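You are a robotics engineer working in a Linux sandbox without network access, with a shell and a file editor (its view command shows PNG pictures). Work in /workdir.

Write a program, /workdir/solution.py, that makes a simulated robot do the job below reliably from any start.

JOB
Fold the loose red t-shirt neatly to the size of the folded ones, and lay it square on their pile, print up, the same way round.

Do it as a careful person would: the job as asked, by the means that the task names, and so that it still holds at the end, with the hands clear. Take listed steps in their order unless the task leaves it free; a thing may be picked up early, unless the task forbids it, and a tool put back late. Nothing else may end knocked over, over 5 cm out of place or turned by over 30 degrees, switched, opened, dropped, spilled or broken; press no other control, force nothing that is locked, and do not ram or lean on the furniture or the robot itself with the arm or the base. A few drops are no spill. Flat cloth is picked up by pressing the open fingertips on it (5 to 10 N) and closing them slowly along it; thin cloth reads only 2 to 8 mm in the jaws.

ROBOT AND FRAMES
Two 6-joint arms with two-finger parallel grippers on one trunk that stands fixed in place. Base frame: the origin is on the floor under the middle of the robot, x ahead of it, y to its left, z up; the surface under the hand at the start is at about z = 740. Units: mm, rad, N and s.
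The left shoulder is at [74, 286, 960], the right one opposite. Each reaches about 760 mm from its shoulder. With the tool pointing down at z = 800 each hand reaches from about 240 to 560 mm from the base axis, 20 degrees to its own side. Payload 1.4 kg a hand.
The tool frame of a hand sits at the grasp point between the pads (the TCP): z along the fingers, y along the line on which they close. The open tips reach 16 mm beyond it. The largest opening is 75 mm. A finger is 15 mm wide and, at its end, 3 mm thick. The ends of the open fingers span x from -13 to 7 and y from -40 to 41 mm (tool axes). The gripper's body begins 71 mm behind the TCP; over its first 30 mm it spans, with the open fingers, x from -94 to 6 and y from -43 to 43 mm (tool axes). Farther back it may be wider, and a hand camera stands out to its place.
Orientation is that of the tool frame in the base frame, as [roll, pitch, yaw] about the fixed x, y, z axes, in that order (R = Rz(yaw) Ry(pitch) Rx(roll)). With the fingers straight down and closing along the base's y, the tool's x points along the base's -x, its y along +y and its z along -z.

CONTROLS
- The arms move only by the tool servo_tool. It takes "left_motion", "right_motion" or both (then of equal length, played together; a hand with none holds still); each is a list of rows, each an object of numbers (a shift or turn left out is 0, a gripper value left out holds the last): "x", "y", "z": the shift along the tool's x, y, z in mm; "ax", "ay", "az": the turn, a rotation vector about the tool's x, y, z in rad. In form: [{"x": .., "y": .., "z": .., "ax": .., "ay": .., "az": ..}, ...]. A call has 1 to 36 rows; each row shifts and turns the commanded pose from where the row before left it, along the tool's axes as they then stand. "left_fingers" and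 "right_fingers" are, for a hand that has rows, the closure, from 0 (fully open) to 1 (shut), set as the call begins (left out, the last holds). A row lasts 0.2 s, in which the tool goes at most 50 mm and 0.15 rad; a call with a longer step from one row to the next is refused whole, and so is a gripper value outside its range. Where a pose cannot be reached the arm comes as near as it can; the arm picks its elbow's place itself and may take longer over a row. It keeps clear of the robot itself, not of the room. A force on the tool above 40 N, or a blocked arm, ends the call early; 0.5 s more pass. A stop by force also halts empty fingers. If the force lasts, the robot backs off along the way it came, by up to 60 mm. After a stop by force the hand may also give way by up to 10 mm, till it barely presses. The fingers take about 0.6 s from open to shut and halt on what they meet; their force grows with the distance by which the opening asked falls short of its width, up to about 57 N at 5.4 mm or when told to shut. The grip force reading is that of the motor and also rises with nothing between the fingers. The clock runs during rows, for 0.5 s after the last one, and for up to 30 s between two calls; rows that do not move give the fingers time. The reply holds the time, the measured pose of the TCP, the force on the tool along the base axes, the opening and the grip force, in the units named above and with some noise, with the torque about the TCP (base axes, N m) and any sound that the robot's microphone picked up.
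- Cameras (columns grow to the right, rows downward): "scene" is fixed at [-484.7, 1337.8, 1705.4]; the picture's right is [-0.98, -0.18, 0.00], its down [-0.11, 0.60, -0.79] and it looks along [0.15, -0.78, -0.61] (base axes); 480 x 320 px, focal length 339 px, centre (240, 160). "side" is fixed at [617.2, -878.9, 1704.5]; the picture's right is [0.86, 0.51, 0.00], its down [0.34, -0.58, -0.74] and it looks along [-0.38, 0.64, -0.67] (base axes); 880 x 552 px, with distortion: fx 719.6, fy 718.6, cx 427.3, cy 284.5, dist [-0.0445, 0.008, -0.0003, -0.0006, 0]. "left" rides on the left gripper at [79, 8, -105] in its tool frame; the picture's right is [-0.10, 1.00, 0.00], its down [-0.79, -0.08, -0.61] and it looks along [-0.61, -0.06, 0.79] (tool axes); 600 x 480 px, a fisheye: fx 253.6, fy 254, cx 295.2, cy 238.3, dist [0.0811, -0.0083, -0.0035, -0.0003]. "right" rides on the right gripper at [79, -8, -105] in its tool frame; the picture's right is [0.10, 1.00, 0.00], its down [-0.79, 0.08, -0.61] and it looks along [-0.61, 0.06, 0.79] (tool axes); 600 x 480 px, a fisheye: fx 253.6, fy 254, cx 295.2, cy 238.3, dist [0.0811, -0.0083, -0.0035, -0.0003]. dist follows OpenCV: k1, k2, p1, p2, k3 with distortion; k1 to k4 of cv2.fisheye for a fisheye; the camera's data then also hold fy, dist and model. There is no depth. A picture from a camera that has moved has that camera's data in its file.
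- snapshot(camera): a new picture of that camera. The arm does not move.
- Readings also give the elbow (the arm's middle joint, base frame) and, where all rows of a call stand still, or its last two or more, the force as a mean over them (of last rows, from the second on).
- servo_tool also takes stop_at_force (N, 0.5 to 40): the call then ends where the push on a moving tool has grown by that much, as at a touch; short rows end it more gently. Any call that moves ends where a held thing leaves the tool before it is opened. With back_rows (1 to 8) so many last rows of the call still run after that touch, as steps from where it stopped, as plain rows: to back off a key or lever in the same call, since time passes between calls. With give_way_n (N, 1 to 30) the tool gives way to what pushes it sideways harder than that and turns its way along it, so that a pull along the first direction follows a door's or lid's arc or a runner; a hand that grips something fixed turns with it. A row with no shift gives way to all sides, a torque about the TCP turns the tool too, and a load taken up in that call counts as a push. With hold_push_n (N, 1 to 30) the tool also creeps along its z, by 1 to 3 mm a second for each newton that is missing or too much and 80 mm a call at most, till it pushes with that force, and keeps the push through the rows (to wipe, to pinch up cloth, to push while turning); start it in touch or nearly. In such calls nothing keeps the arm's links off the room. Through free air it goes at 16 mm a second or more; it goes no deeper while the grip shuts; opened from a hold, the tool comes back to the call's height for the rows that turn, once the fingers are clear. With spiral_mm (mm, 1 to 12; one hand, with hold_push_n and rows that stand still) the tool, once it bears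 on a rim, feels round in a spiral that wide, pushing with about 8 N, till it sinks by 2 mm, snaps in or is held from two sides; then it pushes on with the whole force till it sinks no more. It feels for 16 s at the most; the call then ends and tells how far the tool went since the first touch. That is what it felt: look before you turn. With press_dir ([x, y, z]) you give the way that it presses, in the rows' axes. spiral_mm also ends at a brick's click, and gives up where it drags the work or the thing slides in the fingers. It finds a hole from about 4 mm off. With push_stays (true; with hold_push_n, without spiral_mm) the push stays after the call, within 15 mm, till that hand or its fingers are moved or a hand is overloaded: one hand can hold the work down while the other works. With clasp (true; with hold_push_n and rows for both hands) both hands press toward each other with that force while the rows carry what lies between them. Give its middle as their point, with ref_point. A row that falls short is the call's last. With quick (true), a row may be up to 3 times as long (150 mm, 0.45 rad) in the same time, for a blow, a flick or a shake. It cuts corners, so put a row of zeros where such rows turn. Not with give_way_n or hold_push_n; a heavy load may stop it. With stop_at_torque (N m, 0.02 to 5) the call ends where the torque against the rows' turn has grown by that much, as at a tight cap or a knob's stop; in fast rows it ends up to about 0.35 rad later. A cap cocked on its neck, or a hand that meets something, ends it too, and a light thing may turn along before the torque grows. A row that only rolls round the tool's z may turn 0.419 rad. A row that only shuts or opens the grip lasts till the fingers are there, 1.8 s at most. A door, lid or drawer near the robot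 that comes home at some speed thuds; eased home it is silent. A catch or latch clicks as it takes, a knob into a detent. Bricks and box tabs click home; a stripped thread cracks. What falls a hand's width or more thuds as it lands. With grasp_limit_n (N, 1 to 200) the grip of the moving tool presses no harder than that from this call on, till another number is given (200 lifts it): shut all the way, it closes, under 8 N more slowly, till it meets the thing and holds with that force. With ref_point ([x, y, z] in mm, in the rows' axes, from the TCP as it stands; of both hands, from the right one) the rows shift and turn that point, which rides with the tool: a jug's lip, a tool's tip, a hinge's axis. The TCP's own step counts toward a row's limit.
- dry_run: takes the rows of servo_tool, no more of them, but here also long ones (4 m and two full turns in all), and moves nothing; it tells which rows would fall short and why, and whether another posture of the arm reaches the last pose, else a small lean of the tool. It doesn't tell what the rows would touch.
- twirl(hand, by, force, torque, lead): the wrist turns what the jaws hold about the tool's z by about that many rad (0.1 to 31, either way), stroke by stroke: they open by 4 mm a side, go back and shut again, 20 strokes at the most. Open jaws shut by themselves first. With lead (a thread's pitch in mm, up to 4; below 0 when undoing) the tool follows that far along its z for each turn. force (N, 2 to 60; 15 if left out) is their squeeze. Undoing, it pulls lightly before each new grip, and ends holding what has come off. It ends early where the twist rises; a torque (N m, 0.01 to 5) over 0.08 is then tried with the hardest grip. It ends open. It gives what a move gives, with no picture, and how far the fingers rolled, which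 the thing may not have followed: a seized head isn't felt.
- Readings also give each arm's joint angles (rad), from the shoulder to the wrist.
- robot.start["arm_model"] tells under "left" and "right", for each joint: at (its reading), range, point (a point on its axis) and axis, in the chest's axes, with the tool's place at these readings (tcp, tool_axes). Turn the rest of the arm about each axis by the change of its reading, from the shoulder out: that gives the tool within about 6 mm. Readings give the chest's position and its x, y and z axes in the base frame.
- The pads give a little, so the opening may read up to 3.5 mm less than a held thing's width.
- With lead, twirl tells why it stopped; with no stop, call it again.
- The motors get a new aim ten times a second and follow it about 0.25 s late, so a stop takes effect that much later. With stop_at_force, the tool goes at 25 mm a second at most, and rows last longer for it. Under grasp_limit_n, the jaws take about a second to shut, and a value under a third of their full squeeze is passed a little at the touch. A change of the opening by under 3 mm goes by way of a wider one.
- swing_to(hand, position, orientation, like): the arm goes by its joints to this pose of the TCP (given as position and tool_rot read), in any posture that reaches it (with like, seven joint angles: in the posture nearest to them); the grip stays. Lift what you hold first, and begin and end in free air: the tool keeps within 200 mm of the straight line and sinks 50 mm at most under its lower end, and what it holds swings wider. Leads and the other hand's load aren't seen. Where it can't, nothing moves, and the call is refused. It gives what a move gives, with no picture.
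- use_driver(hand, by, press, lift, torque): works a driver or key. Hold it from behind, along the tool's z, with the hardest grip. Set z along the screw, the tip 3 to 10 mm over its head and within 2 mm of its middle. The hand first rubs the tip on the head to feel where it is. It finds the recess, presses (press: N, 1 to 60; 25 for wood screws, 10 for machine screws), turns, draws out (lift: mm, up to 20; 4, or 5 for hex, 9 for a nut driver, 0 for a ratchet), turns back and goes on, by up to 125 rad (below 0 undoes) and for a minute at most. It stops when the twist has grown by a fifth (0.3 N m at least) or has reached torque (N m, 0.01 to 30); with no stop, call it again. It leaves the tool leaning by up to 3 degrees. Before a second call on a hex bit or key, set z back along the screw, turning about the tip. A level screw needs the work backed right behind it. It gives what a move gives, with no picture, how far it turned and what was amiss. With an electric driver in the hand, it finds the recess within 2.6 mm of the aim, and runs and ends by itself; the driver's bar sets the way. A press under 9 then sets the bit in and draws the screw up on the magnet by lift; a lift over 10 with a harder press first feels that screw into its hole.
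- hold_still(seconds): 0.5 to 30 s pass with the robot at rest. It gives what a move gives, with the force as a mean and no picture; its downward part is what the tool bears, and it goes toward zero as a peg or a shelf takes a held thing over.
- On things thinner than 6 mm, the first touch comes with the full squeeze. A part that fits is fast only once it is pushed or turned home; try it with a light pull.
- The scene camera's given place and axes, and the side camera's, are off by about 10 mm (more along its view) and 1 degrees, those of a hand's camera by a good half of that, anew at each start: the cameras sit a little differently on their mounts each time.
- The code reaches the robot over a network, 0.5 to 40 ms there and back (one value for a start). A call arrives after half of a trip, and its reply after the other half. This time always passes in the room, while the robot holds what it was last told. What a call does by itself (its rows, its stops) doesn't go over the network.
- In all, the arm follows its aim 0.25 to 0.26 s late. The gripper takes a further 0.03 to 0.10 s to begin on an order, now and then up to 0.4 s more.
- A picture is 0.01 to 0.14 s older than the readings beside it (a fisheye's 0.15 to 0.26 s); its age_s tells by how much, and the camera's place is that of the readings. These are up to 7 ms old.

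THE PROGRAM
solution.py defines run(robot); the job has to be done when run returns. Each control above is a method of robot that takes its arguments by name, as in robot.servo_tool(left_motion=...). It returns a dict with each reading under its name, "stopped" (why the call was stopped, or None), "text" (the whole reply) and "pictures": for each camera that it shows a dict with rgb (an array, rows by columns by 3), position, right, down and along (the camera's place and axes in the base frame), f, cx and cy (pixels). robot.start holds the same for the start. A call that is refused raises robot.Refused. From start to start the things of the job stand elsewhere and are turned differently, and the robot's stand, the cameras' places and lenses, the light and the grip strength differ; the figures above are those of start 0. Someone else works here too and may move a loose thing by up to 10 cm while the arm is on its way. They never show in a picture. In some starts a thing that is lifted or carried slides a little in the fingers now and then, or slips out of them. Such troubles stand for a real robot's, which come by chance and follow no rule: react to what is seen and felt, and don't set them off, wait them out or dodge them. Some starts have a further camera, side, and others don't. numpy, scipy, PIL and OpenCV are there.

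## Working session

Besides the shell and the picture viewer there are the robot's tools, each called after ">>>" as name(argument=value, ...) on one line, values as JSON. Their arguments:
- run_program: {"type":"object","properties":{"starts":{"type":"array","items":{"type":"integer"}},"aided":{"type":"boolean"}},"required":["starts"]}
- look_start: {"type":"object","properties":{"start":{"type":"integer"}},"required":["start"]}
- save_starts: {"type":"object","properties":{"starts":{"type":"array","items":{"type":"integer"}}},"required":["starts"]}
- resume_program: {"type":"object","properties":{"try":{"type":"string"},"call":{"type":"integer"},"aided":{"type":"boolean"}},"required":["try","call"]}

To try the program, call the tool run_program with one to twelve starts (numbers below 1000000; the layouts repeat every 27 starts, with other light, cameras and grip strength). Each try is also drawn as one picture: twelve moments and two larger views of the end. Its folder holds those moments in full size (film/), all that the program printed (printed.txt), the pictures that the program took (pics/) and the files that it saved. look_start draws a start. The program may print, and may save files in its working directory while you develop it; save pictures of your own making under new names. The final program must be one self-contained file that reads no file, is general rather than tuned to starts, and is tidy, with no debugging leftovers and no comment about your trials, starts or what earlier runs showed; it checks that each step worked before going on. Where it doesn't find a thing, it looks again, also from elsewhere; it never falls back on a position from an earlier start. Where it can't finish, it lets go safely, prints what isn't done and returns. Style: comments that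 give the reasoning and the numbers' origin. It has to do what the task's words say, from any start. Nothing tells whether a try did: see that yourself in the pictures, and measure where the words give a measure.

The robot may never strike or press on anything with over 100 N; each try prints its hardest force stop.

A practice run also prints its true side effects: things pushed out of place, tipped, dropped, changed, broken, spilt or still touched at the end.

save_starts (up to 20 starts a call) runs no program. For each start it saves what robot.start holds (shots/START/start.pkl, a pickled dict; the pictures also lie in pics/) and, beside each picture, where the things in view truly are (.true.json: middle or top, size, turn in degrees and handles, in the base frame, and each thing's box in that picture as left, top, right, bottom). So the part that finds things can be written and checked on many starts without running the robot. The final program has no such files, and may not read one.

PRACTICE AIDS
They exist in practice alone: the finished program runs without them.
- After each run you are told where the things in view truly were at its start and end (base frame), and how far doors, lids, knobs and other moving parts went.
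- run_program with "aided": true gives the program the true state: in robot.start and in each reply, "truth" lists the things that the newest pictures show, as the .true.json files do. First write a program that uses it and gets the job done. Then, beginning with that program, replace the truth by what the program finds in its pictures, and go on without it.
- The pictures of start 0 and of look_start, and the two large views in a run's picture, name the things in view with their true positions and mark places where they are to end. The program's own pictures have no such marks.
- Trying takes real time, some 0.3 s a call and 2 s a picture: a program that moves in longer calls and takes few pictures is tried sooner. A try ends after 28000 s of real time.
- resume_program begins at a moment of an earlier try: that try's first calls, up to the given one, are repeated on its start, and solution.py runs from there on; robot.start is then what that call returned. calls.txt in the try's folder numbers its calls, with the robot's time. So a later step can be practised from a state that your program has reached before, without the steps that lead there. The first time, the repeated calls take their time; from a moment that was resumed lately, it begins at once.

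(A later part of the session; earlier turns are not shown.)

```bash
cd /workdir; cat dev/p4_job.py
```

```text
# ---------------------------------------------------------------- the job

# Places to look from, for the left hand and mirrored for the right: fingertips' x, y, z, yaw, tilt.
SURVEY = (335, 290, 1085, -42, 30)
CLOSER = (380, 220, 1040, -50, 22)
WIDER = (350, 420, 1085, -10, 25)
# High and low, near and far and turned both ways, so that each joint's error shows.
CALIBRATION = ((290, 150, 980, 0, 0), (380, 150, 880, -5, 0), (540, 150, 850, -75, 0), (300, 170, 830, -85, 0),
               (430, 170, 860, 40, 0), (400, 140, 820, -30, 0), (470, 190, 1020, -30, 20), CLOSER, SURVEY)
PILE = 42.0         # height of the pile: two folded shirts of 21 mm
V = {}


class Job:
    def __init__(self, robot):
        self.hands = Hands(robot)
        self.patch, self.level = None, CLOTH    # the shirt's outline as last seen, and the height it is seen at

    # ---- looking

    def look_from(self, place):
        x, y, z, yaw, tilt = place
        self.hands.travel({hand: (np.array([x, y * SIDE[hand], z]), down(yaw * SIDE[hand], tilt)) for hand in HANDS})
        return self.hands.look()

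    def patch_near(self, views, near, height):
        found = patches(views, height)
        if not found:
            raise Trouble("no shirt is to be seen")
        return max(found, key=lambda patch: patch.depth(near))

    def see(self, near):
        """Find the shirt's outline from above, looking from more places while part of it is out of view."""
        views = []
        for place in (CLOSER, SURVEY, WIDER):
            views += self.look_from(place)
            found = [patch for patch in patches(views, self.level) if patch.area > 20000]
            if found:
                self.patch = max(found, key=lambda patch: patch.depth(near))
                if self.patch.seen.mean() > 0.8:
                    return
        raise Trouble("the shirt is not wholly to be seen")

    def survey(self):
        """Calibrate arms and cameras on the shirt, and find what stands round it."""
        hands, views = self.hands, []
        for place in (SURVEY,) + CALIBRATION:
            views += self.look_from(place)
        before, after = patches(views[:2]), patches(views[-2:])
        if not before or not after or np.linalg.norm(before[0].centre - after[0].centre) > 12:
            raise Trouble("the shirt is not to be seen lying still")
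        sides = ConvexHull(before[0].points).equations
        self.misfit = calibrate(views, hands.arms, lambda p, margin: (p @ sides[:, :2].T + sides[:, 2]).max(1) < margin + 20)
        for hand in HANDS:
            hands.adopt(hand, hands.sent[hand])
        if np.median(self.misfit) > 1.5:
            raise Trouble("the pictures of the shirt do not agree")
        views = views[-4:]
        if not any(len(patch.print) > 200 for patch in patches(views)[1:]):
            views += self.look_from(WIDER)
        shirt, *others = patches(views)
        piles = [patch for patch in others if len(patch.print) > 200]
        if not piles:
            raise Trouble("the pile is not to be seen")
        # The table is free between the pile on the right and the red tape gun on the left.
        self.free = (piles[0].points[:, 1].max(),
                     min([patch.points[:, 1].min() for patch in others if shirt.centre[1] < patch.centre[1] and patch.centre[0] < 650] + [500]))
        self.front = front_edge(views)
        self.find_pile(np.array([piles[0].centre[0], self.free[0] - 110]))
        self.patch = shirt

    def look_down(self, centre):
        """Two pictures of the right hand from either side of a spot, 0.3 m over a pile."""
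        hands, views = self.hands, []
        outward = bearing(centre - hands.arms["right"].base)
        for yaw in (outward + 65, outward - 65):
            hands.travel({"right": (at(centre + 20 * heading(yaw), 255), down(yaw))}, gap=OPEN)
            views += hands.look(["right"])
        return views

    def packet_in(self, patch):
        """Frame (u toward the collar) and size of a folded shirt: its print lies toward its fold."""
        if len(patch.print) < 400:
            raise Trouble("the print is not to be seen on top")
        return rectangle(patch, bearing(patch.centre - patch.print.mean(0)))

    def find_pile(self, near):
        for _ in range(3):
            patch = self.patch_near(self.look_down(near), near, PILE - 4)
            near, aside = patch.centre, np.linalg.norm(patch.centre - near)
            if aside < 40 and patch.seen.mean() > 0.6:
                self.pile, self.size = self.packet_in(patch)
                return
        raise Trouble("the pile is not wholly to be seen")

    # ---- touching

    def approach(self, spots, gap, count):
        """Bring the hands over their spots and look again. Returns the spots, shifted with the outline near them."""
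        self.hands.travel({hand: (at(xy, Hands.TRAVEL), R) for hand, (xy, R) in spots.items()}, gap)
        shifted = {}
        for view in self.hands.look(spots):
            xy, R = spots[view.hand]
            shift = drift(self.patch, self.patch_near([view], xy, self.level), xy, count)
            note("    drift", view.hand, xy, shift)
            if shift is None or np.linalg.norm(shift) > 30:
                raise Trouble("the shirt does not lie where it was seen")
            shifted[view.hand] = xy + shift, R
        return shifted

    def pinch(self, spots, gap, force=5):
        """Pinch up the cloth. Returns where each hand took it, or None if one holds nothing."""
        spots = self.approach(spots, gap, 70)
        empty = self.hands.pinch(spots, gap, force, 0.5 * (self.level - CLOTH))
        return None if empty else {hand: xy for hand, (xy, R) in spots.items()}

    def held(self, hands):
        if not all(self.hands.holds(hand) for hand in hands):
            raise Trouble("the cloth slipped out of the fingers")

    def slide(self, start, goal, spots, pivot, yaws):
        """Press on spots (u, v) of the cloth and slide it from one frame to another."""
        def track(t):
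            frame = between(start, goal, t, pivot)
            return {hand: (frame(*spot), down(yaws[hand] + wrap(goal.angle - start.angle) * t)) for hand, spot in spots.items()}
        self.approach(track(0.0), 16, 150)
        self.hands.touch(track(0.0), 16, 3, self.level - CLOTH)
        self.hands.wipe(track, 3)
        self.hands.lift_off(spots, 25)
        self.see(goal(*pivot))

    def let_go(self):
        """Lower what the hands hold till it lies, open them and draw them up."""
        hands = self.hands
        for hand in HANDS:
            x, y, z = hands.aim[hand][0]
            with suppress(Trouble):
                if hands.holds(hand):
                    hands.move({hand: [((x, y, min(z, TABLE + 70)), None)]}, step=25)
            with suppress(Trouble):
                hands.stay([hand], gap=30)
        for hand in HANDS:
            x, y, z = hands.aim[hand][0]
            with suppress(Trouble):
                hands.move({hand: [((x, y + 25 * SIDE[hand], max(z, TABLE + 130)), None)]})

    # ---- first long fold

    def bring_near(self):
        """Turn the collar toward the right hand, so that each hand reaches one end of the shirt's right side."""
        y = np.clip(-190, self.free[0] + 75, max(self.free[1] - 500, self.free[0] + 75))
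        goal = Frame(Frame((515 + max(0, self.front - 200), y), -55)(30, 100), -55)
        self.shirt, matched = find_shirt(self.patch)
        note("    matched", matched)
        if matched < 480 or not len(self.patch.print):
            raise Trouble("the shirt does not lie spread out with its print up")
        for _ in range(3):
            self.shirt, matched = fit_shirt(self.patch, self.shirt, lambda u, v: (u > -300) & (v < 60), (40, 30, 20, 14, 10, 10))
            note("    matched right", matched)
            if matched < 250:
                raise Trouble("the shirt is crumpled")
            turned = wrap(goal.angle - self.shirt.angle)
            if abs(turned) < 9 and np.linalg.norm(self.shirt(-30, -100) - goal(-30, -100)) < 30:
                return
            self.slide(self.shirt, goal, V.get("near", {"left": (-275, 122), "right": (-80, -135)}), (-210, 0),
                       {"left": -25 - turned / 2, "right": 25 - turned / 2})
            self.shirt = goal
        raise Trouble("the shirt does not slide into reach")

    def take_shoulder(self):
        top, _ = fit_shirt(self.patch, self.shirt, lambda u, v: (u > -100) & (v < 110), (25, 18, 12, 10))
        spot = top(-33, -self.size[1] / 2 - V.get("out", 14))
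        self.grips = self.pinch({"right": (spot, self.hands.upright("right", spot, top.angle + 172))}, 30)
        if not self.grips:
            raise Trouble("the shoulder was not caught")

    def open_hem(self):
        """Wipe the folded-over corner of the hem open while the right hand holds the shirt by its shoulder."""
        hands, shoulder, R = self.hands, self.grips["right"], self.hands.aim["right"][1]
        for wipes in range(4):
            low, patch = self.shirt, self.patch
            corner = low(HEM[0], -HEM[1])
            missing = -patch.depth(corner)
            note("    corner", missing)
            if missing < 14 or (wipes > 1 and missing < 45):
                return
            if wipes == 3:
                raise Trouble("the hem does not open")
            if missing < 45:
                start = low(-300, -115)
            else:
                u, v = low.local(patch.points).T
                inside = patch.seen & (u < -200) & (u > HEM[0] + 15) & (v > 25 - HEM[1]) & (v < 60)
                tip = mirrored(corner, line_through(patch.points[inside], bearing(patch.normals[inside].mean(0))))
                start = tip + 24 * low.u + V.get("side", 16) * low.v
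            end = low(HEM[0] - 28, -122)
            way = unit(end - start)
            hands.move({"right": [(at(shoulder, 28), lean(R, way, 32))]})
            def track(t):
                return {"left": (start + (end - start) * t, down(bearing(-way), 7 - 27 * min(1, 2 * t)))}
            hands.touch(track(0.0), 30, 2)
            hands.wipe(track, 2, stops=(0.5, 1.0))
            hands.lift_off(["left"], 30)
            low = Frame(Frame(shoulder, low.angle)(33, 105), low.angle)
            hands.move({"left": [(at(low(-330, -40), 230), down(low.angle, 0))], "right": [(at(shoulder, 12), R)]})
            self.patch = self.patch_near(hands.look(["left"]), low(-300, -50), CLOTH)
            self.shirt, _ = fit_shirt(self.patch, low, lambda u, v: u < -230)

    def take_hem(self):
        hands = self.hands
        hem = straight_edge(self.patch, self.shirt, np.array([-1.0, 0]), (-150, -50))
        side = straight_edge(self.patch, self.shirt, np.array([0, -1.0]), (-390, -250))
        side = Frame(side(self.size[1] / 2 - V.get("hem", 150), 0), side.angle)
        for inset, least in ((26, 2.95), (32, 2.95), (38, 2.95), (30, 2.0)):
            spot = crossing(Frame(hem(-inset, 0), hem.angle), side)
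            grip = self.pinch({"left": (spot, hands.upright("left", spot, bearing(self.grips["right"] - spot)))}, 46, 6)
            if grip and hands.reading["left_finger_gap"] > least:
                return self.grips.update(grip)
            hands.stay(["left"], gap=46)
        raise Trouble("the hem was not caught")

    def turn_over(self):
        hands, grips = self.hands, self.grips
        ridge = Frame((grips["left"] + grips["right"]) / 2, bearing(grips["right"] - grips["left"]))
        half = np.linalg.norm(grips["right"] - grips["left"]) / 2 + 4
        y = np.clip(0, self.free[0] + 260, max(self.free[1] - 260, self.free[0] + 260))
        near = max(225, self.front + 15)
        yaws = {hand: bearing(-hands.aim[hand][1][:2, 0]) for hand in HANDS}
        def poses(*way):
            return {hand: [(at(Frame(middle, angle)(-SIDE[hand] * half, 0), height), down(yaws[hand] + angle - ridge.angle))
                           for middle, angle, height in way] for hand in HANDS}
        hands.move(poses((ridge.origin, ridge.angle, 60)), step=30)
        self.held(HANDS)
        hands.move(poses((ridge.origin - [30, 0], ridge.angle - 10, 170), ((near + 75, y), -78, 300), ((near, y), -90, 372)), step=35)
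        self.held(HANDS)
        far = near + 385
        goals = poses(((near + 30, y), -90, 342), ((near + 235, y), -90, 130), ((far - 35, y), -90, 22), ((far, y), -90, 14))
        hands.move(goals, step=30)
        hands.settle({hand: goals[hand][-1][0] - UP * 6 for hand in HANDS}, within=4)
        hands.stay(HANDS, gap=26)
        self.shirt = Frame((far - 90, y - half - 28), -90)
        self.see(self.shirt(-210, 0))
        note("    laid", fit_shirt(self.patch, self.shirt, lambda u, v: v < 80)[1], "half", half)

    def first_fold(self):
        self.bring_near()
        self.take_shoulder()
        self.open_hem()
        self.take_hem()
        self.turn_over()

    # ---- second long fold

    def arc(self, hand, start, end, height, last):
        tip, R = self.hands.aim[hand]
        t = np.linspace(0, 1, 11)[1:]
        along, up = 0.5 * t + 0.25 * (1 - np.cos(np.pi * t)), np.abs(np.sin(np.pi * t))**0.8
        return [(at(start + (end - start) * a, 12 + (last - 12) * s + height * b), R) for s, a, b in zip(t, along, up)]

    def second_fold(self):
        hands, patch = self.hands, self.patch
        shirt, matched = fit_shirt(patch, self.shirt, lambda u, v: v < 80)
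        self.shirt = shirt
        crease = straight_edge(patch, shirt, np.array([0, 1.0]), (-380, -50))
        collar, _ = fit_shirt(patch, shirt, lambda u, v: (u > -40) & (v < 75), (20, 12, 10))
        note("    matched", matched, "neck", -crease.local(collar.origin)[0], "skew", wrap(crease.angle - 90 - shirt.angle))
        width = np.clip(-2 * crease.local(collar.origin)[0], self.size[1] - 6, self.size[1] + 8)
        gap, bite = 32, 20
        top, _ = fit_shirt(patch, shirt, lambda u, v: (u > -190) & (v < -150), (30, 20, 12, 10))
        low, _ = fit_shirt(patch, shirt, lambda u, v: (u < -260) & (v < 0), (30, 20, 12, 10))
        inward = {"right": unit(top.v - 0.27 * top.u), "left": low.v}
        edges = {"right": top(CUFF[0], -CUFF[1]) + 6 * inward["right"], "left": low(HEM[0] + 17, -HEM[1])}
        spots = {hand: edges[hand] + (bite - gap / 2) * inward[hand] for hand in HANDS}
        spots = self.pinch({hand: (spots[hand], hands.upright(hand, spots[hand], bearing(inward[hand]) - 90 * SIDE[hand])) for hand in HANDS}, gap)
        if not spots:
            raise Trouble("the side was not caught")
        paths = {}
        for hand in HANDS:
            line = Frame(crease(-width, 0), crease.angle)
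            end = mirrored(spots[hand], line) - V.get("roll", {"left": 30, "right": 46})[hand] * line.u
            paths[hand] = self.arc(hand, spots[hand], end, 0.33 * np.linalg.norm(end - spots[hand]), 20)
        hands.follow(paths, step=28)
        hands.settle({hand: paths[hand][-1][0] for hand in HANDS}, within=4)
        self.held(HANDS)
        hands.stay(HANDS, gap=26)
        hands.move({hand: [(hands.aim[hand][0] + np.r_[V.get("stroke", 22) * crease.u, 2], None)] for hand in HANDS}, step=12)
        self.level = 12.0
        self.see(shirt(-210, 0))
        self.strip, size = rectangle(self.patch, shirt.angle)
        note("    strip", size)

    # ---- cross fold

    def turn_strip(self):
        for _ in range(3):
            self.strip, (length, width) = rectangle(self.patch, self.strip.angle)
            goal = Frame((max(235, self.front + 20) + length / 2, max(0, self.free[0] + 260)), 180)
            if abs(wrap(self.strip.angle - 180)) < 9 and np.linalg.norm(self.strip.origin - goal.origin) < 30:
                return
            turned = wrap(goal.angle - self.strip.angle)
            self.slide(self.strip, goal, V.get("spots", {"left": (-110, -55), "right": (110, 55)}), (0, 0), {"left": -80 - turned, "right": -25 - turned})
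            self.strip = goal
        raise Trouble("the shirt does not slide into reach")

    def cross_fold(self):
        hands, strip = self.hands, self.strip
        spots, points = {}, strip.local(self.patch.points)
        note("    strip", rectangle(self.patch, 180)[1])
        for hand in HANDS:
            side = points[points[:, 0] > points[:, 0].max() - 80, 1] * -SIDE[hand]
            v = -SIDE[hand] * (np.percentile(side, 90) - V.get("inset", 17))
            edge = points[np.abs(points[:, 1] - v) < 4, 0].max()
            for bite in V.get("bites", (38, 43, 48)):
                gap = bite + 7
                grip = self.pinch({hand: (strip(edge - bite + gap / 2, v), lean(down(strip.angle + 90 * SIDE[hand]), -strip.u, 6))}, gap, 7)
                if grip:
                    break
                hands.stay([hand], gap=30)
            else:
                raise Trouble("a shoulder was not caught")
            spots[hand] = strip(edge - bite + gap / 2, v)
            if hand == "left":
                hands.move({hand: [(at(spots[hand], 16), down(strip.angle + 90, 42))]})
        far = 2 * self.size[0] - V.get("less", 69)
        middle = strip.local((spots["left"] + spots["right"]) / 2)[0]
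        def poses(*way):
            def pose(hand, gone, height, swing):
                u, v = strip.local(spots[hand])
                xy = strip(middle - gone + (u - middle) * (1 - 2 * gone / far), v - SIDE[hand] * V.get("spread", 3))
                return at(xy, height), lean(down(strip.angle + 90 * SIDE[hand], 24), -strip.u, swing)
            return {hand: [pose(hand, *point) for point in way] for hand in HANDS}
        h = V.get("high", 70)
        hands.move(poses((5, 40, 5)), step=30)
        self.held(HANDS)
        hands.move(poses((75, h, -10), (0.58 * far, h, -20), (far - 60, 62, -15)), step=30)
        ends = poses((far, V.get("low", 30), -15))
        lag = {hand: hands.aim[hand][0] - hands.tip(hand) for hand in HANDS}
        hands.move({hand: [(ends[hand][0][0] + lag[hand], ends[hand][0][1])] for hand in HANDS}, step=25)
        self.held(HANDS)
        hands.stay(HANDS, gap=26)
        hands.move({hand: [(hands.aim[hand][0] + np.r_[-V.get("stroke", 30) * strip.u, -V.get("sink", 14)], None)] for hand in HANDS}, step=12)
        self.level = 20.0
        self.see(strip(-110, 0))
        spy_side()
        self.packet, size = self.packet_in(self.patch)
        note("    packet", size)

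    # ---- onto the pile

    def put_on_pile(self):
        hands = self.hands
        self.find_pile(self.pile.origin)
        packet, size = self.packet_in(self.patch)
        inward = unit(packet.u + packet.v)
        gap, bite = 46, 34
        spot = self.patch.farthest(-inward) + (bite - gap / 2) * inward
        grip = self.pinch({"right": (spot, lean(down(bearing(inward) - 90), inward, 16))}, gap)
        if not grip:
            raise Trouble("the packet was not caught")
        held = packet.local(spot + V.get("held", 16) * inward)
        frames = trailing(packet, Frame(self.pile(2, 0), self.pile.angle - V.get("under", 4)), size)
        track = np.array([frame(*held) for frame in frames])
        to_go = np.r_[np.cumsum(np.linalg.norm(np.diff(track[::-1], axis=0), axis=1))[::-1], 0]
        heights = PILE + np.interp(to_go, (0, 25, 130, 260), (18, 63, 63, 24))
        path = [(at(xy, z), lean(down(frame.angle - 45), frame.u + frame.v, 35)) for xy, z, frame in zip(track, heights, frames)]
        hands.move({"right": path[:1]}, step=20)
        for part in np.split(np.arange(1, len(path)), np.searchsorted(-to_go, (-380, -200))):
            hands.follow({"right": [path[i] for i in part]}, step=18)
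            self.held(["right"])
            note("    model", frames[part[-1]].origin, frames[part[-1]].angle)
            hands.look(); spy_side()
        hands.settle({"right": path[-1][0]}, within=3)
        hands.look(["right"])
        hands.stay(["right"], gap=36)
        hands.move({"right": [(hands.aim["right"][0] + np.r_[-25 * unit(self.pile.u + self.pile.v), 30], None)]})
        self.patch = self.patch_near(self.look_down(self.pile.origin), self.pile.origin, PILE + 12)
        spy_side()
        self.packet, size = self.packet_in(self.patch)
        note("    result", self.pile.local(self.packet.origin), wrap(self.packet.angle - self.pile.angle), size, self.size)

    def attempt(self, step):
        """Do a step; where it does not work, let go, look again and begin it anew."""
        for tries_left in (2, 1, 0):
            try:
                return step()
            except Trouble as trouble:
                note("    TROUBLE", trouble); print(step.__name__, trouble)
                if not tries_left:
                    raise
            self.let_go()
            if self.patch:
                self.see(self.patch.centre)

    STEPS = ("survey", "first_fold", "second_fold", "turn_strip", "cross_fold", "put_on_pile")
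```

```bash
cd /workdir; cat dev/dbg.py dev/var.py dev/mk.py dev/pile.py dev/fin.py dev/sum.sh dev/row.sh; python3 dev/lay.py; ls runs | tail -20
```

```text
# ================================================================ development only
import pickle, base64, sys, traceback, zlib
np.set_printoptions(suppress=True, linewidth=200, precision=1)
_T = []
def note(*a):
    if not _T: _T.append(open('trace.txt', 'w'))
    print(*a, file=_T[0]); _T[0].flush()
NECKS={0:(601,24),1:(672,46),2:(650,-153),3:(647,0),4:(649,78),5:(691,38),6:(590,-37),7:(566,-78),8:(624,140),9:(591,68),10:(700,-25),11:(722,11),12:(611,-126),13:(621,103),14:(631,94),15:(629,55),16:(678,95),17:(621,-5),18:(656,71),19:(660,46),20:(645,42),21:(601,62),22:(603,75),23:(769,-117),24:(644,77),25:(695,86),26:(629,97)}
class Spy:
    def __init__(s, r): s.r = r; s.start = r.start; s.Refused = r.Refused; s.n = 0; s.step = ''; s.truth = {}; s.t0 = time.time(); s.job = None; s.k = 0; s.views = []; s.keep(r.start)
    def keep(s, o):
        for t in o.get('truth', []): s.truth[t['name'] + ('2' if 'folded' in t['name'] and t['centre'][2] < 760 else '')] = t
    def servo_tool(s, **a):
        o = s.r.servo_tool(**a); s.n += 1; s.keep(o); H = s.job.hands; H.reading.update(o)
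        f = sys._getframe(1); who = []
        while f and f.f_code.co_name != 'run': who.append(f.f_code.co_name); f = f.f_back
        line = f"{s.n:3d} t={o['clock']:5.1f} r={time.time()-s.t0:4.0f} {'.'.join(w for w in who[::-1] if w not in ('servo','follow','move','attempt','first_fold','wrapped'))}"
        for h in HANDS:
            if h + '_motion' in a:
                line += f" | {h[0]} n{len(a[h+'_motion'])} {(H.tip(h)-[0,0,TABLE]).round().astype(int)} off{(H.read(h)[0]-H.sent[h][0]).round().astype(int)} F{np.round(o[h+'_force']).astype(int)} g{o[h+'_finger_gap']}"
        note(line, o['stopped'] or '', *[l for l in o['text'].split('\n') if 'reach' in l or 'short' in l])
        return o
    def snapshot(s, camera):
        o = s.r.snapshot(camera=camera); s.n += 1; s.keep(o); return o
    def __getattr__(s, k): return getattr(s.r, k)
def ortho(v, h, X, Y):
    cells = np.stack(np.meshgrid(X, Y, [TABLE + h], indexing='ij'), -1)[:, :, 0]
    px = v.project(cells).astype(np.float32); free = cv2.remap(v.unhidden().astype(np.float32), px, None, cv2.INTER_LINEAR) > .99
    d = np.linalg.norm(cells - v.position, axis=-1)
    return cv2.remap(v.rgb, px, None, cv2.INTER_CUBIC), np.where(free, d / (v.position[2] - TABLE) * d, 1e9)
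def record(views, tag):
    s = SPY[0]; s.k += 1
    s.views.append((s.k, s.step, tag, s.n, [dict(v.__dict__, red=None, blue=None, light=None, rgb=cv2.imencode('.png', v.rgb)[1], lens={k: x for k, x in v.lens.items() if k != 'rgb'}, arm=None, error=v.arm.error.copy()) for v in views], dict(s.truth)))
_look = Hands.look
def look(self, hands=HANDS):
    views = _look(self, hands); record(views, 'look'); return views
Hands.look = look
def spy_side():
    s = SPY[0]
    if 'side' in s.cams: s.snapshot('side'); note('    side picture, call', s.n)
def peek(H, hands): H.look(list(hands))
_stay = Hands.stay
def stay(self, hands, rows=1, gap=None, **o):
    if PEEK and gap is not None: peek(self, hands)
    _stay(self, hands, rows, gap, **o)
    if PEEK and gap: peek(self, hands); spy_side()
Hands.stay = stay
SPY = []
def state(job):
    pack = lambda x: ('F', x.origin, x.angle) if isinstance(x, Frame) else ('P', x.__dict__) if isinstance(x, Patch) else ('x', x)
    H = job.hands
    return dict(job={k: pack(x) for k, x in job.__dict__.items() if k != 'hands'}, sent=dict(H.sent), aim=dict(H.aim), arms={h: dict(H.arms[h].__dict__) for h in HANDS},
                reading={k: x for k, x in H.reading.items() if k not in ('pictures', 'truth')}, n=SPY[0].n, cams=SPY[0].cams, layout=SPY[0].layout, truth=dict(SPY[0].truth))
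def restore(robot, S):
    job = Job.__new__(Job); H = job.hands = Hands.__new__(Hands); H.robot = robot; H.sent = S['sent']; H.aim = S['aim']; H.reading = S['reading']; H.arms = {}
    for h in HANDS: H.arms[h] = Arm.__new__(Arm); H.arms[h].__dict__.update(S['arms'][h])
    for k, x in S['job'].items():
        if x[0] == 'P': p = Patch.__new__(Patch); p.__dict__.update(x[1])
        setattr(job, k, Frame(*x[1:]) if x[0] == 'F' else p if x[0] == 'P' else x[1])
    return job
SUB = ['bring_near', 'take_shoulder', 'open_hem', 'take_hem', 'turn_over']; saved = {}
def wrap_sub(name):
    f = getattr(Job, name)
    def wrapped(self):
        saved[name] = state(self); note('  --', name, 'after call', SPY[0].n); return f(self)
    wrapped.__name__ = name; setattr(Job, name, wrapped)
for _n in SUB: wrap_sub(_n)
def run(robot):
    s = Spy(robot); SPY[:] = [s]; steps = list(Job.STEPS)
    if robot.start.get('clock', 1) > 0.5 or 'arm_model' not in robot.start:
        here = np.r_[robot.start.get('left_position', [0]*3), robot.start.get('right_position', [0]*3)]; now = robot.start.get('clock', 0)
        step, S = min(pickle.loads(zlib.decompress(base64.b64decode(CHECKPOINTS))), key=lambda c: np.abs(np.r_[c[1]['reading']['left_position'], c[1]['reading']['right_position']] - here).sum() + abs(c[1]['reading']['clock'] - now))
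        job = restore(s, S); s.n = S['n']; s.cams = S['cams']; s.layout = S['layout']; s.truth = dict(S['truth'], **s.truth); steps = SUB[SUB.index(step):] + steps[2:] if step in SUB else steps[steps.index(step):]; note('resumed', step, s.layout, list(robot.start), here, S['reading']['left_position'])
    else:
        job = Job(s); s.cams = list(robot.start['pictures']); T = s.truth.get('red t-shirt')
        s.layout = min(NECKS, key=lambda k: np.hypot(*(np.array(NECKS[k]) - T['neck'][:2]))) if T else -1
    s.job = job; V.update(VARIANTS.get(s.layout, {})); note('layout', s.layout, V)
    try:
        for step in steps:
            s.step = step; saved[step] = state(job); note('==', step, 'after call', s.n)
            job.attempt(getattr(job, step))
            note('   ', {k: (x.origin.round().tolist(), round(x.angle, 1)) if isinstance(x, Frame) else np.round(x, 1).tolist() for k, x in job.__dict__.items() if isinstance(x, (Frame, float, tuple, np.ndarray)) or k == 'misfit' and step == 'survey'})
            T = s.truth.get('red t-shirt')
            if T: note('    TRUTH', *[(k, T.get(k)) for k in ('own_corners', 'neck', 'top_z', 'corners')])
            if step.replace('turn_over', 'first_fold') == V.get('until', UNTIL): break
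        saved['end'] = state(job)
    except Exception:
        print(s.step, traceback.format_exc()[-700:]); note(traceback.format_exc())
        try: job.hands.stay(HANDS, gap=40); job.look_from(CLOSER)
        except Exception: pass
    finally:
        pickle.dump(dict(saved=saved, views=s.views, arms={h: job.hands.arms[h].__dict__ for h in HANDS}), open('log.pkl', 'wb'))
PEEK = True; UNTIL = 'put_on_pile'
VARIANTS = {20: dict(high=70, sink=14), 16: dict(high=82, sink=14), 23: dict(high=70, sink=22, stroke=22)}
_cf = Job.cross_fold
def cross_fold(self):
    _cf(self); self.hands.travel({"left": (at(self.packet.origin + [-70, 30], 250), down(-10, 10))}); self.hands.look(["left"]); self.look_from(CLOSER)
Job.cross_fold = cross_fold
# mk.py [run:step ...] : build the development solution, with checkpoints to resume from
import sys,pickle,base64,zlib,os
os.chdir('/workdir'); C=[]
for a in sys.argv[1:]:
    run,step=a.split(':'); step,_,as_=step.partition('='); S=pickle.load(open(f'runs/{run}/log.pkl','rb'))['saved'][step]; C.append((as_ or step,S)); print(run,step,'call',S['n'])
src=''.join(open(f'dev/{f}.py').read() for f in('p0_base','p1_view','p2_motion','p3_shapes','p4_job','dbg','var'))
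open('solution.py','w').write(src+'CHECKPOINTS=%r\n'%base64.b64encode(zlib.compress(pickle.dumps(C))))
import pickle,sys
for r in sys.argv[1:]:
    L=pickle.load(open(f'/workdir/runs/{r}/log.pkl','rb'))
    for k,step,tag,n,vs,T in L['views']:
        a=T.get('folded red t-shirt',{}); b=T['red t-shirt']
        print(r,k,step,n,a.get('centre'),a.get('yaw'),'|',b['centre'],b['top_z'],'neck',b['neck'],b['corners'])
# fin.py runs... : the true end state in the pile's frame
import sys; sys.path.insert(0,'/workdir/dev')
from show import *
np.set_printoptions(suppress=True,precision=0,linewidth=200)
for run in sys.argv[1:]:
    L=pickle.load(open(f'/workdir/runs/{run}/log.pkl','rb')); T=L['views'][-1][5]; P=T['folded red t-shirt']; S=T['red t-shirt']; f=Frame(P['centre'][:2],P['yaw']+90)
    c=f.local(np.array(S['corners'])); J=L['saved'].get('end',{}).get('job',{})
    print(run,'corners',c[np.argsort(np.arctan2(c[:,1],c[:,0]))].round().tolist(),'neck',f.local(np.array(S['neck'])),'own',f.local(np.array(S['own_corners'])).round().tolist(),'top',S['top_z'],'middle',f.local(np.array(S['centre'])))
    if J: print('    seen pile',f.local(J['pile'][1]),'%.1f'%wrap(J['pile'][2]-f.angle),J['size'][1],'seen packet',f.local(J['packet'][1]),'%.1f'%wrap(J['packet'][2]-f.angle), {k:v for k,v in S.items() if k not in('corners','own_corners','neck','name','centre','top_z')})
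#!/bin/bash
for r in "$@"; do echo "## $r"; grep -E "^    (matched|corner|laid|strip|packet|result|TROUBLE|check|fix)|Traceback|Error" /workdir/runs/$r/trace.txt | sed -E 's/([0-9]\.[0-9])[0-9]+/\1/g; s/^ +//' | tr '\n' ';' | cut -c1-900; echo; grep -E "lift_off" /workdir/runs/$r/trace.txt | grep pinch | sed -E 's/.*r= *[0-9]+ ([a-z_]+)\..*lift_off/\1/; s/\| ([lr]) n[0-9]+ [^g]*g/\1/g' | tr '\n' ';'; echo; done
#!/bin/bash
# row.sh runs... : per run: laid out, strip, packet from above, packet from the side, end from above, end from the side
cd /workdir; python3 - "$@" <<'P'
import sys,glob,json; sys.path.insert(0,'/workdir/dev')
from show import *
px=213; ims=[]
def plan_(l,c,R,h): return mosaic(l[3],h,[c[0]-R,c[0]+R,c[1]-R,c[1]+R],2*R/px)[:px,:px]
def side(run,n,P,R):
    fs=[f for f in sorted(glob.glob(f'/workdir/runs/{run}/pics/*_side.png')) if '/000_' not in f]
    calls=[int(l.split()[-1]) for l in open(f'/workdir/runs/{run}/trace.txt') if 'side picture' in l]
    fs=[f for f,c in zip(fs,calls) if c<=n]
    if not fs: return np.zeros((px,px,3),np.uint8)
    f=fs[-1]; c=json.load(open(f[:-4]+'.json')); d=np.array(P)-c['position']; z=d@c['along']; u,v=c['cx']+c['f']*(d@c['right'])/z,c['cy']+c['f']*(d@c['down'])/z; r=c['f']*R/z
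    return cv2.warpAffine(cv2.imread(f),np.array([[1,0,r-u],[0,1,r-v]])*px/2/r,(px,px),flags=cv2.INTER_CUBIC)
for run in sys.argv[1:]:
    L,looks=load(run); row=[]
    for step,R,h,i in (('first_fold',250,6,-1),('second_fold',250,12,-1),('cross_fold',150,25,-2),('put_on_pile',150,65,-1)):
        ls=[l for l in looks if l[1]==step]
        if len(ls)<2: row+=[np.zeros((px,px,3),np.uint8)]*(1+(R==150)); continue
        l=ls[i]
        if step=='cross_fold' and len(l[3])>1: l=ls[-1]
        if step=='cross_fold': l=([x for x in ls if len(x[3])==1 and x[3][0].position[2]>1000] or [l])[-1]
        c=l[4]['red t-shirt']['centre'] if 'red t-shirt' in l[4] else None
        if c is None:
            p=max(patches([colours(v) for v in l[3]],h),key=lambda p:p.area); c=[*p.centre,740+h]
        row.append(plan_(l,c,R,h))
        if R==150: row.append(side(run,l[2]+3,c,165))
    cv2.putText(row[0],run[:3]+'/'+run[9:],(4,14),0,0.45,(0,255,255),1); ims+=row
sheet(ims,6,'/workdir/view/a.png')
P
0 neck [601  24] 13 Lhem [154  95] Rhem [ 230 -236] cuffL [432  79] [430 206] pile [400.0, -462.0] -73.0 gun [355.0, 385.0] side
1 neck [672  46] 2 Lhem [246 202] Rhem [ 258 -138] cuffL [517 133] [539 258] pile [442.0, -420.0] -97.0 gun [406.0, 435.0] side
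2 neck [ 650 -153] -25 Lhem [341 179] Rhem [ 197 -129] cuffL [551  -5] [627  96] pile [389.0, -515.0] -81.0 gun [406.0, 335.0] side
3 neck [647   0] -29 Lhem [361 352] Rhem [197  54] cuffL [558 154] [641 250] pile [434.0, -334.0] -98.0 gun [406.0, 485.0] side
4 neck [649  78] -17 Lhem [298 364] Rhem [198  40] cuffL [531 211] [593 322] pile [390.0, -307.0] -80.0 gun [405.0, 535.0] side
5 neck [691  38] -6 Lhem [293 254] Rhem [255 -84] cuffL [551 147] [591 267] pile [459.0, -414.0] -74.0 gun [0, 0] side
6 neck [590 -37] -7 Lhem [194 182] Rhem [ 153 -155] cuffL [451  73] [491 193] pile [350.0, -386.0] -93.0 gun [406.0, 435.0] side
7 neck [566 -78] -17 Lhem [213 205] Rhem [ 115 -121] cuffL [447  54] [508 165] pile [399.0, -470.0] -94.0 gun [356.0, 385.0] side
8 neck [624 140] -6 Lhem [223 350] Rhem [189  12] cuffL [482 246] [520 367] pile [364.0, -326.0] -91.0 gun [405.0, 535.0] side
9 neck [591  68] 0 Lhem [171 238] Rhem [ 171 -102] cuffL [439 160] [465 284] pile [426.0, -397.0] -85.0 gun [356.0, 435.0] side
10 neck [700 -25] 4 Lhem [269 113] Rhem [ 294 -226] cuffL [542  55] [558 181] pile [394.0, -468.0] -80.0 gun [406.0, 385.0] side
11 neck [722  11] -17 Lhem [373 299] Rhem [271 -25] cuffL [605 145] [667 255] pile [0, 0] None gun [455.0, 486.0] side
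12 neck [ 611 -126] -26 Lhem [307 211] Rhem [159 -95] cuffL [514  23] [592 124] pile [317.0, -488.0] -91.0 gun [356.0, 335.0] side
13 neck [621 103] 6 Lhem [186 228] Rhem [ 222 -111] cuffL [461 178] [473 304] pile [338.0, -342.0] -90.0 gun [356.0, 485.0] side
14 neck [631  94] 13 Lhem [184 166] Rhem [ 260 -166] cuffL [463 149] [460 276] pile [396.0, -399.0] -95.0 gun [356.0, 435.0] side
15 neck [629  55] 4 Lhem [198 193] Rhem [ 223 -146] cuffL [471 135] [488 261] pile [362.0, -412.0] -84.0 gun [406.0, 435.0] side
16 neck [678  95] -19 Lhem [334 390] Rhem [225  68] cuffL [563 231] [627 340] pile [427.0, -305.0] -96.0 gun [405.0, 535.0] side
17 neck [621  -5] -22 Lhem [294 309] Rhem [168  -7] cuffL [514 137] [584 243] pile [432.0, -341.0] -102.0 gun [356.0, 485.0] side
18 neck [656  71] 12 Lhem [209 150] Rhem [ 280 -183] cuffL [488 129] [487 256] pile [478.0, -382.0] -98.0 gun [405.0, 435.0] side
19 neck [660  46] -20 Lhem [324 350] Rhem [207  30] cuffL [549 185] [616 292] pile [467.0, -352.0] -101.0 gun [406.0, 485.0] side
20 neck [645  42] -6 Lhem [244 253] Rhem [210 -86] cuffL [503 148] [541 269] pile [513.0, -401.0] -90.0 gun [405.0, 435.0] side
21 neck [601  62] -6 Lhem [201 274] Rhem [166 -64] cuffL [459 169] [498 290] pile [362.0, -294.0] -78.0 gun [405.0, 535.0] side
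22 neck [603  75] -9 Lhem [216 310] Rhem [161 -25] cuffL [468 191] [513 309] pile [425.0, -365.0] -74.0 gun [406.0, 485.0] side
23 neck [ 769 -117] -8 Lhem [377 111] Rhem [ 329 -226] cuffL [631  -4] [675 115] pile [412.0, -532.0] -85.0 gun [456.0, 335.0] side
24 neck [644  77] -7 Lhem [248 297] Rhem [207 -41] cuffL [505 187] [545 307] pile [444.0, -360.0] -74.0 gun [455.0, 486.0] side
25 neck [695  86] -2 Lhem [281 269] Rhem [270 -71] cuffL [546 182] [576 306] pile [441.0, -385.0] -90.0 gun [456.0, 485.0] side
26 neck [629  97] -20 Lhem [291 399] Rhem [176  79] cuffL [517 235] [583 343] pile [405.0, -317.0] -85.0 gun [0, 0] side
017_start0
018_start7
019_start7
020_start7
021_start7
022_start37
022_start48
022_start50
023_start21
023_start22
023_start9
024_start21
025_start20
025_start21
025_start9
026_start9
027_start9
028_start16
028_start20
028_start23
```

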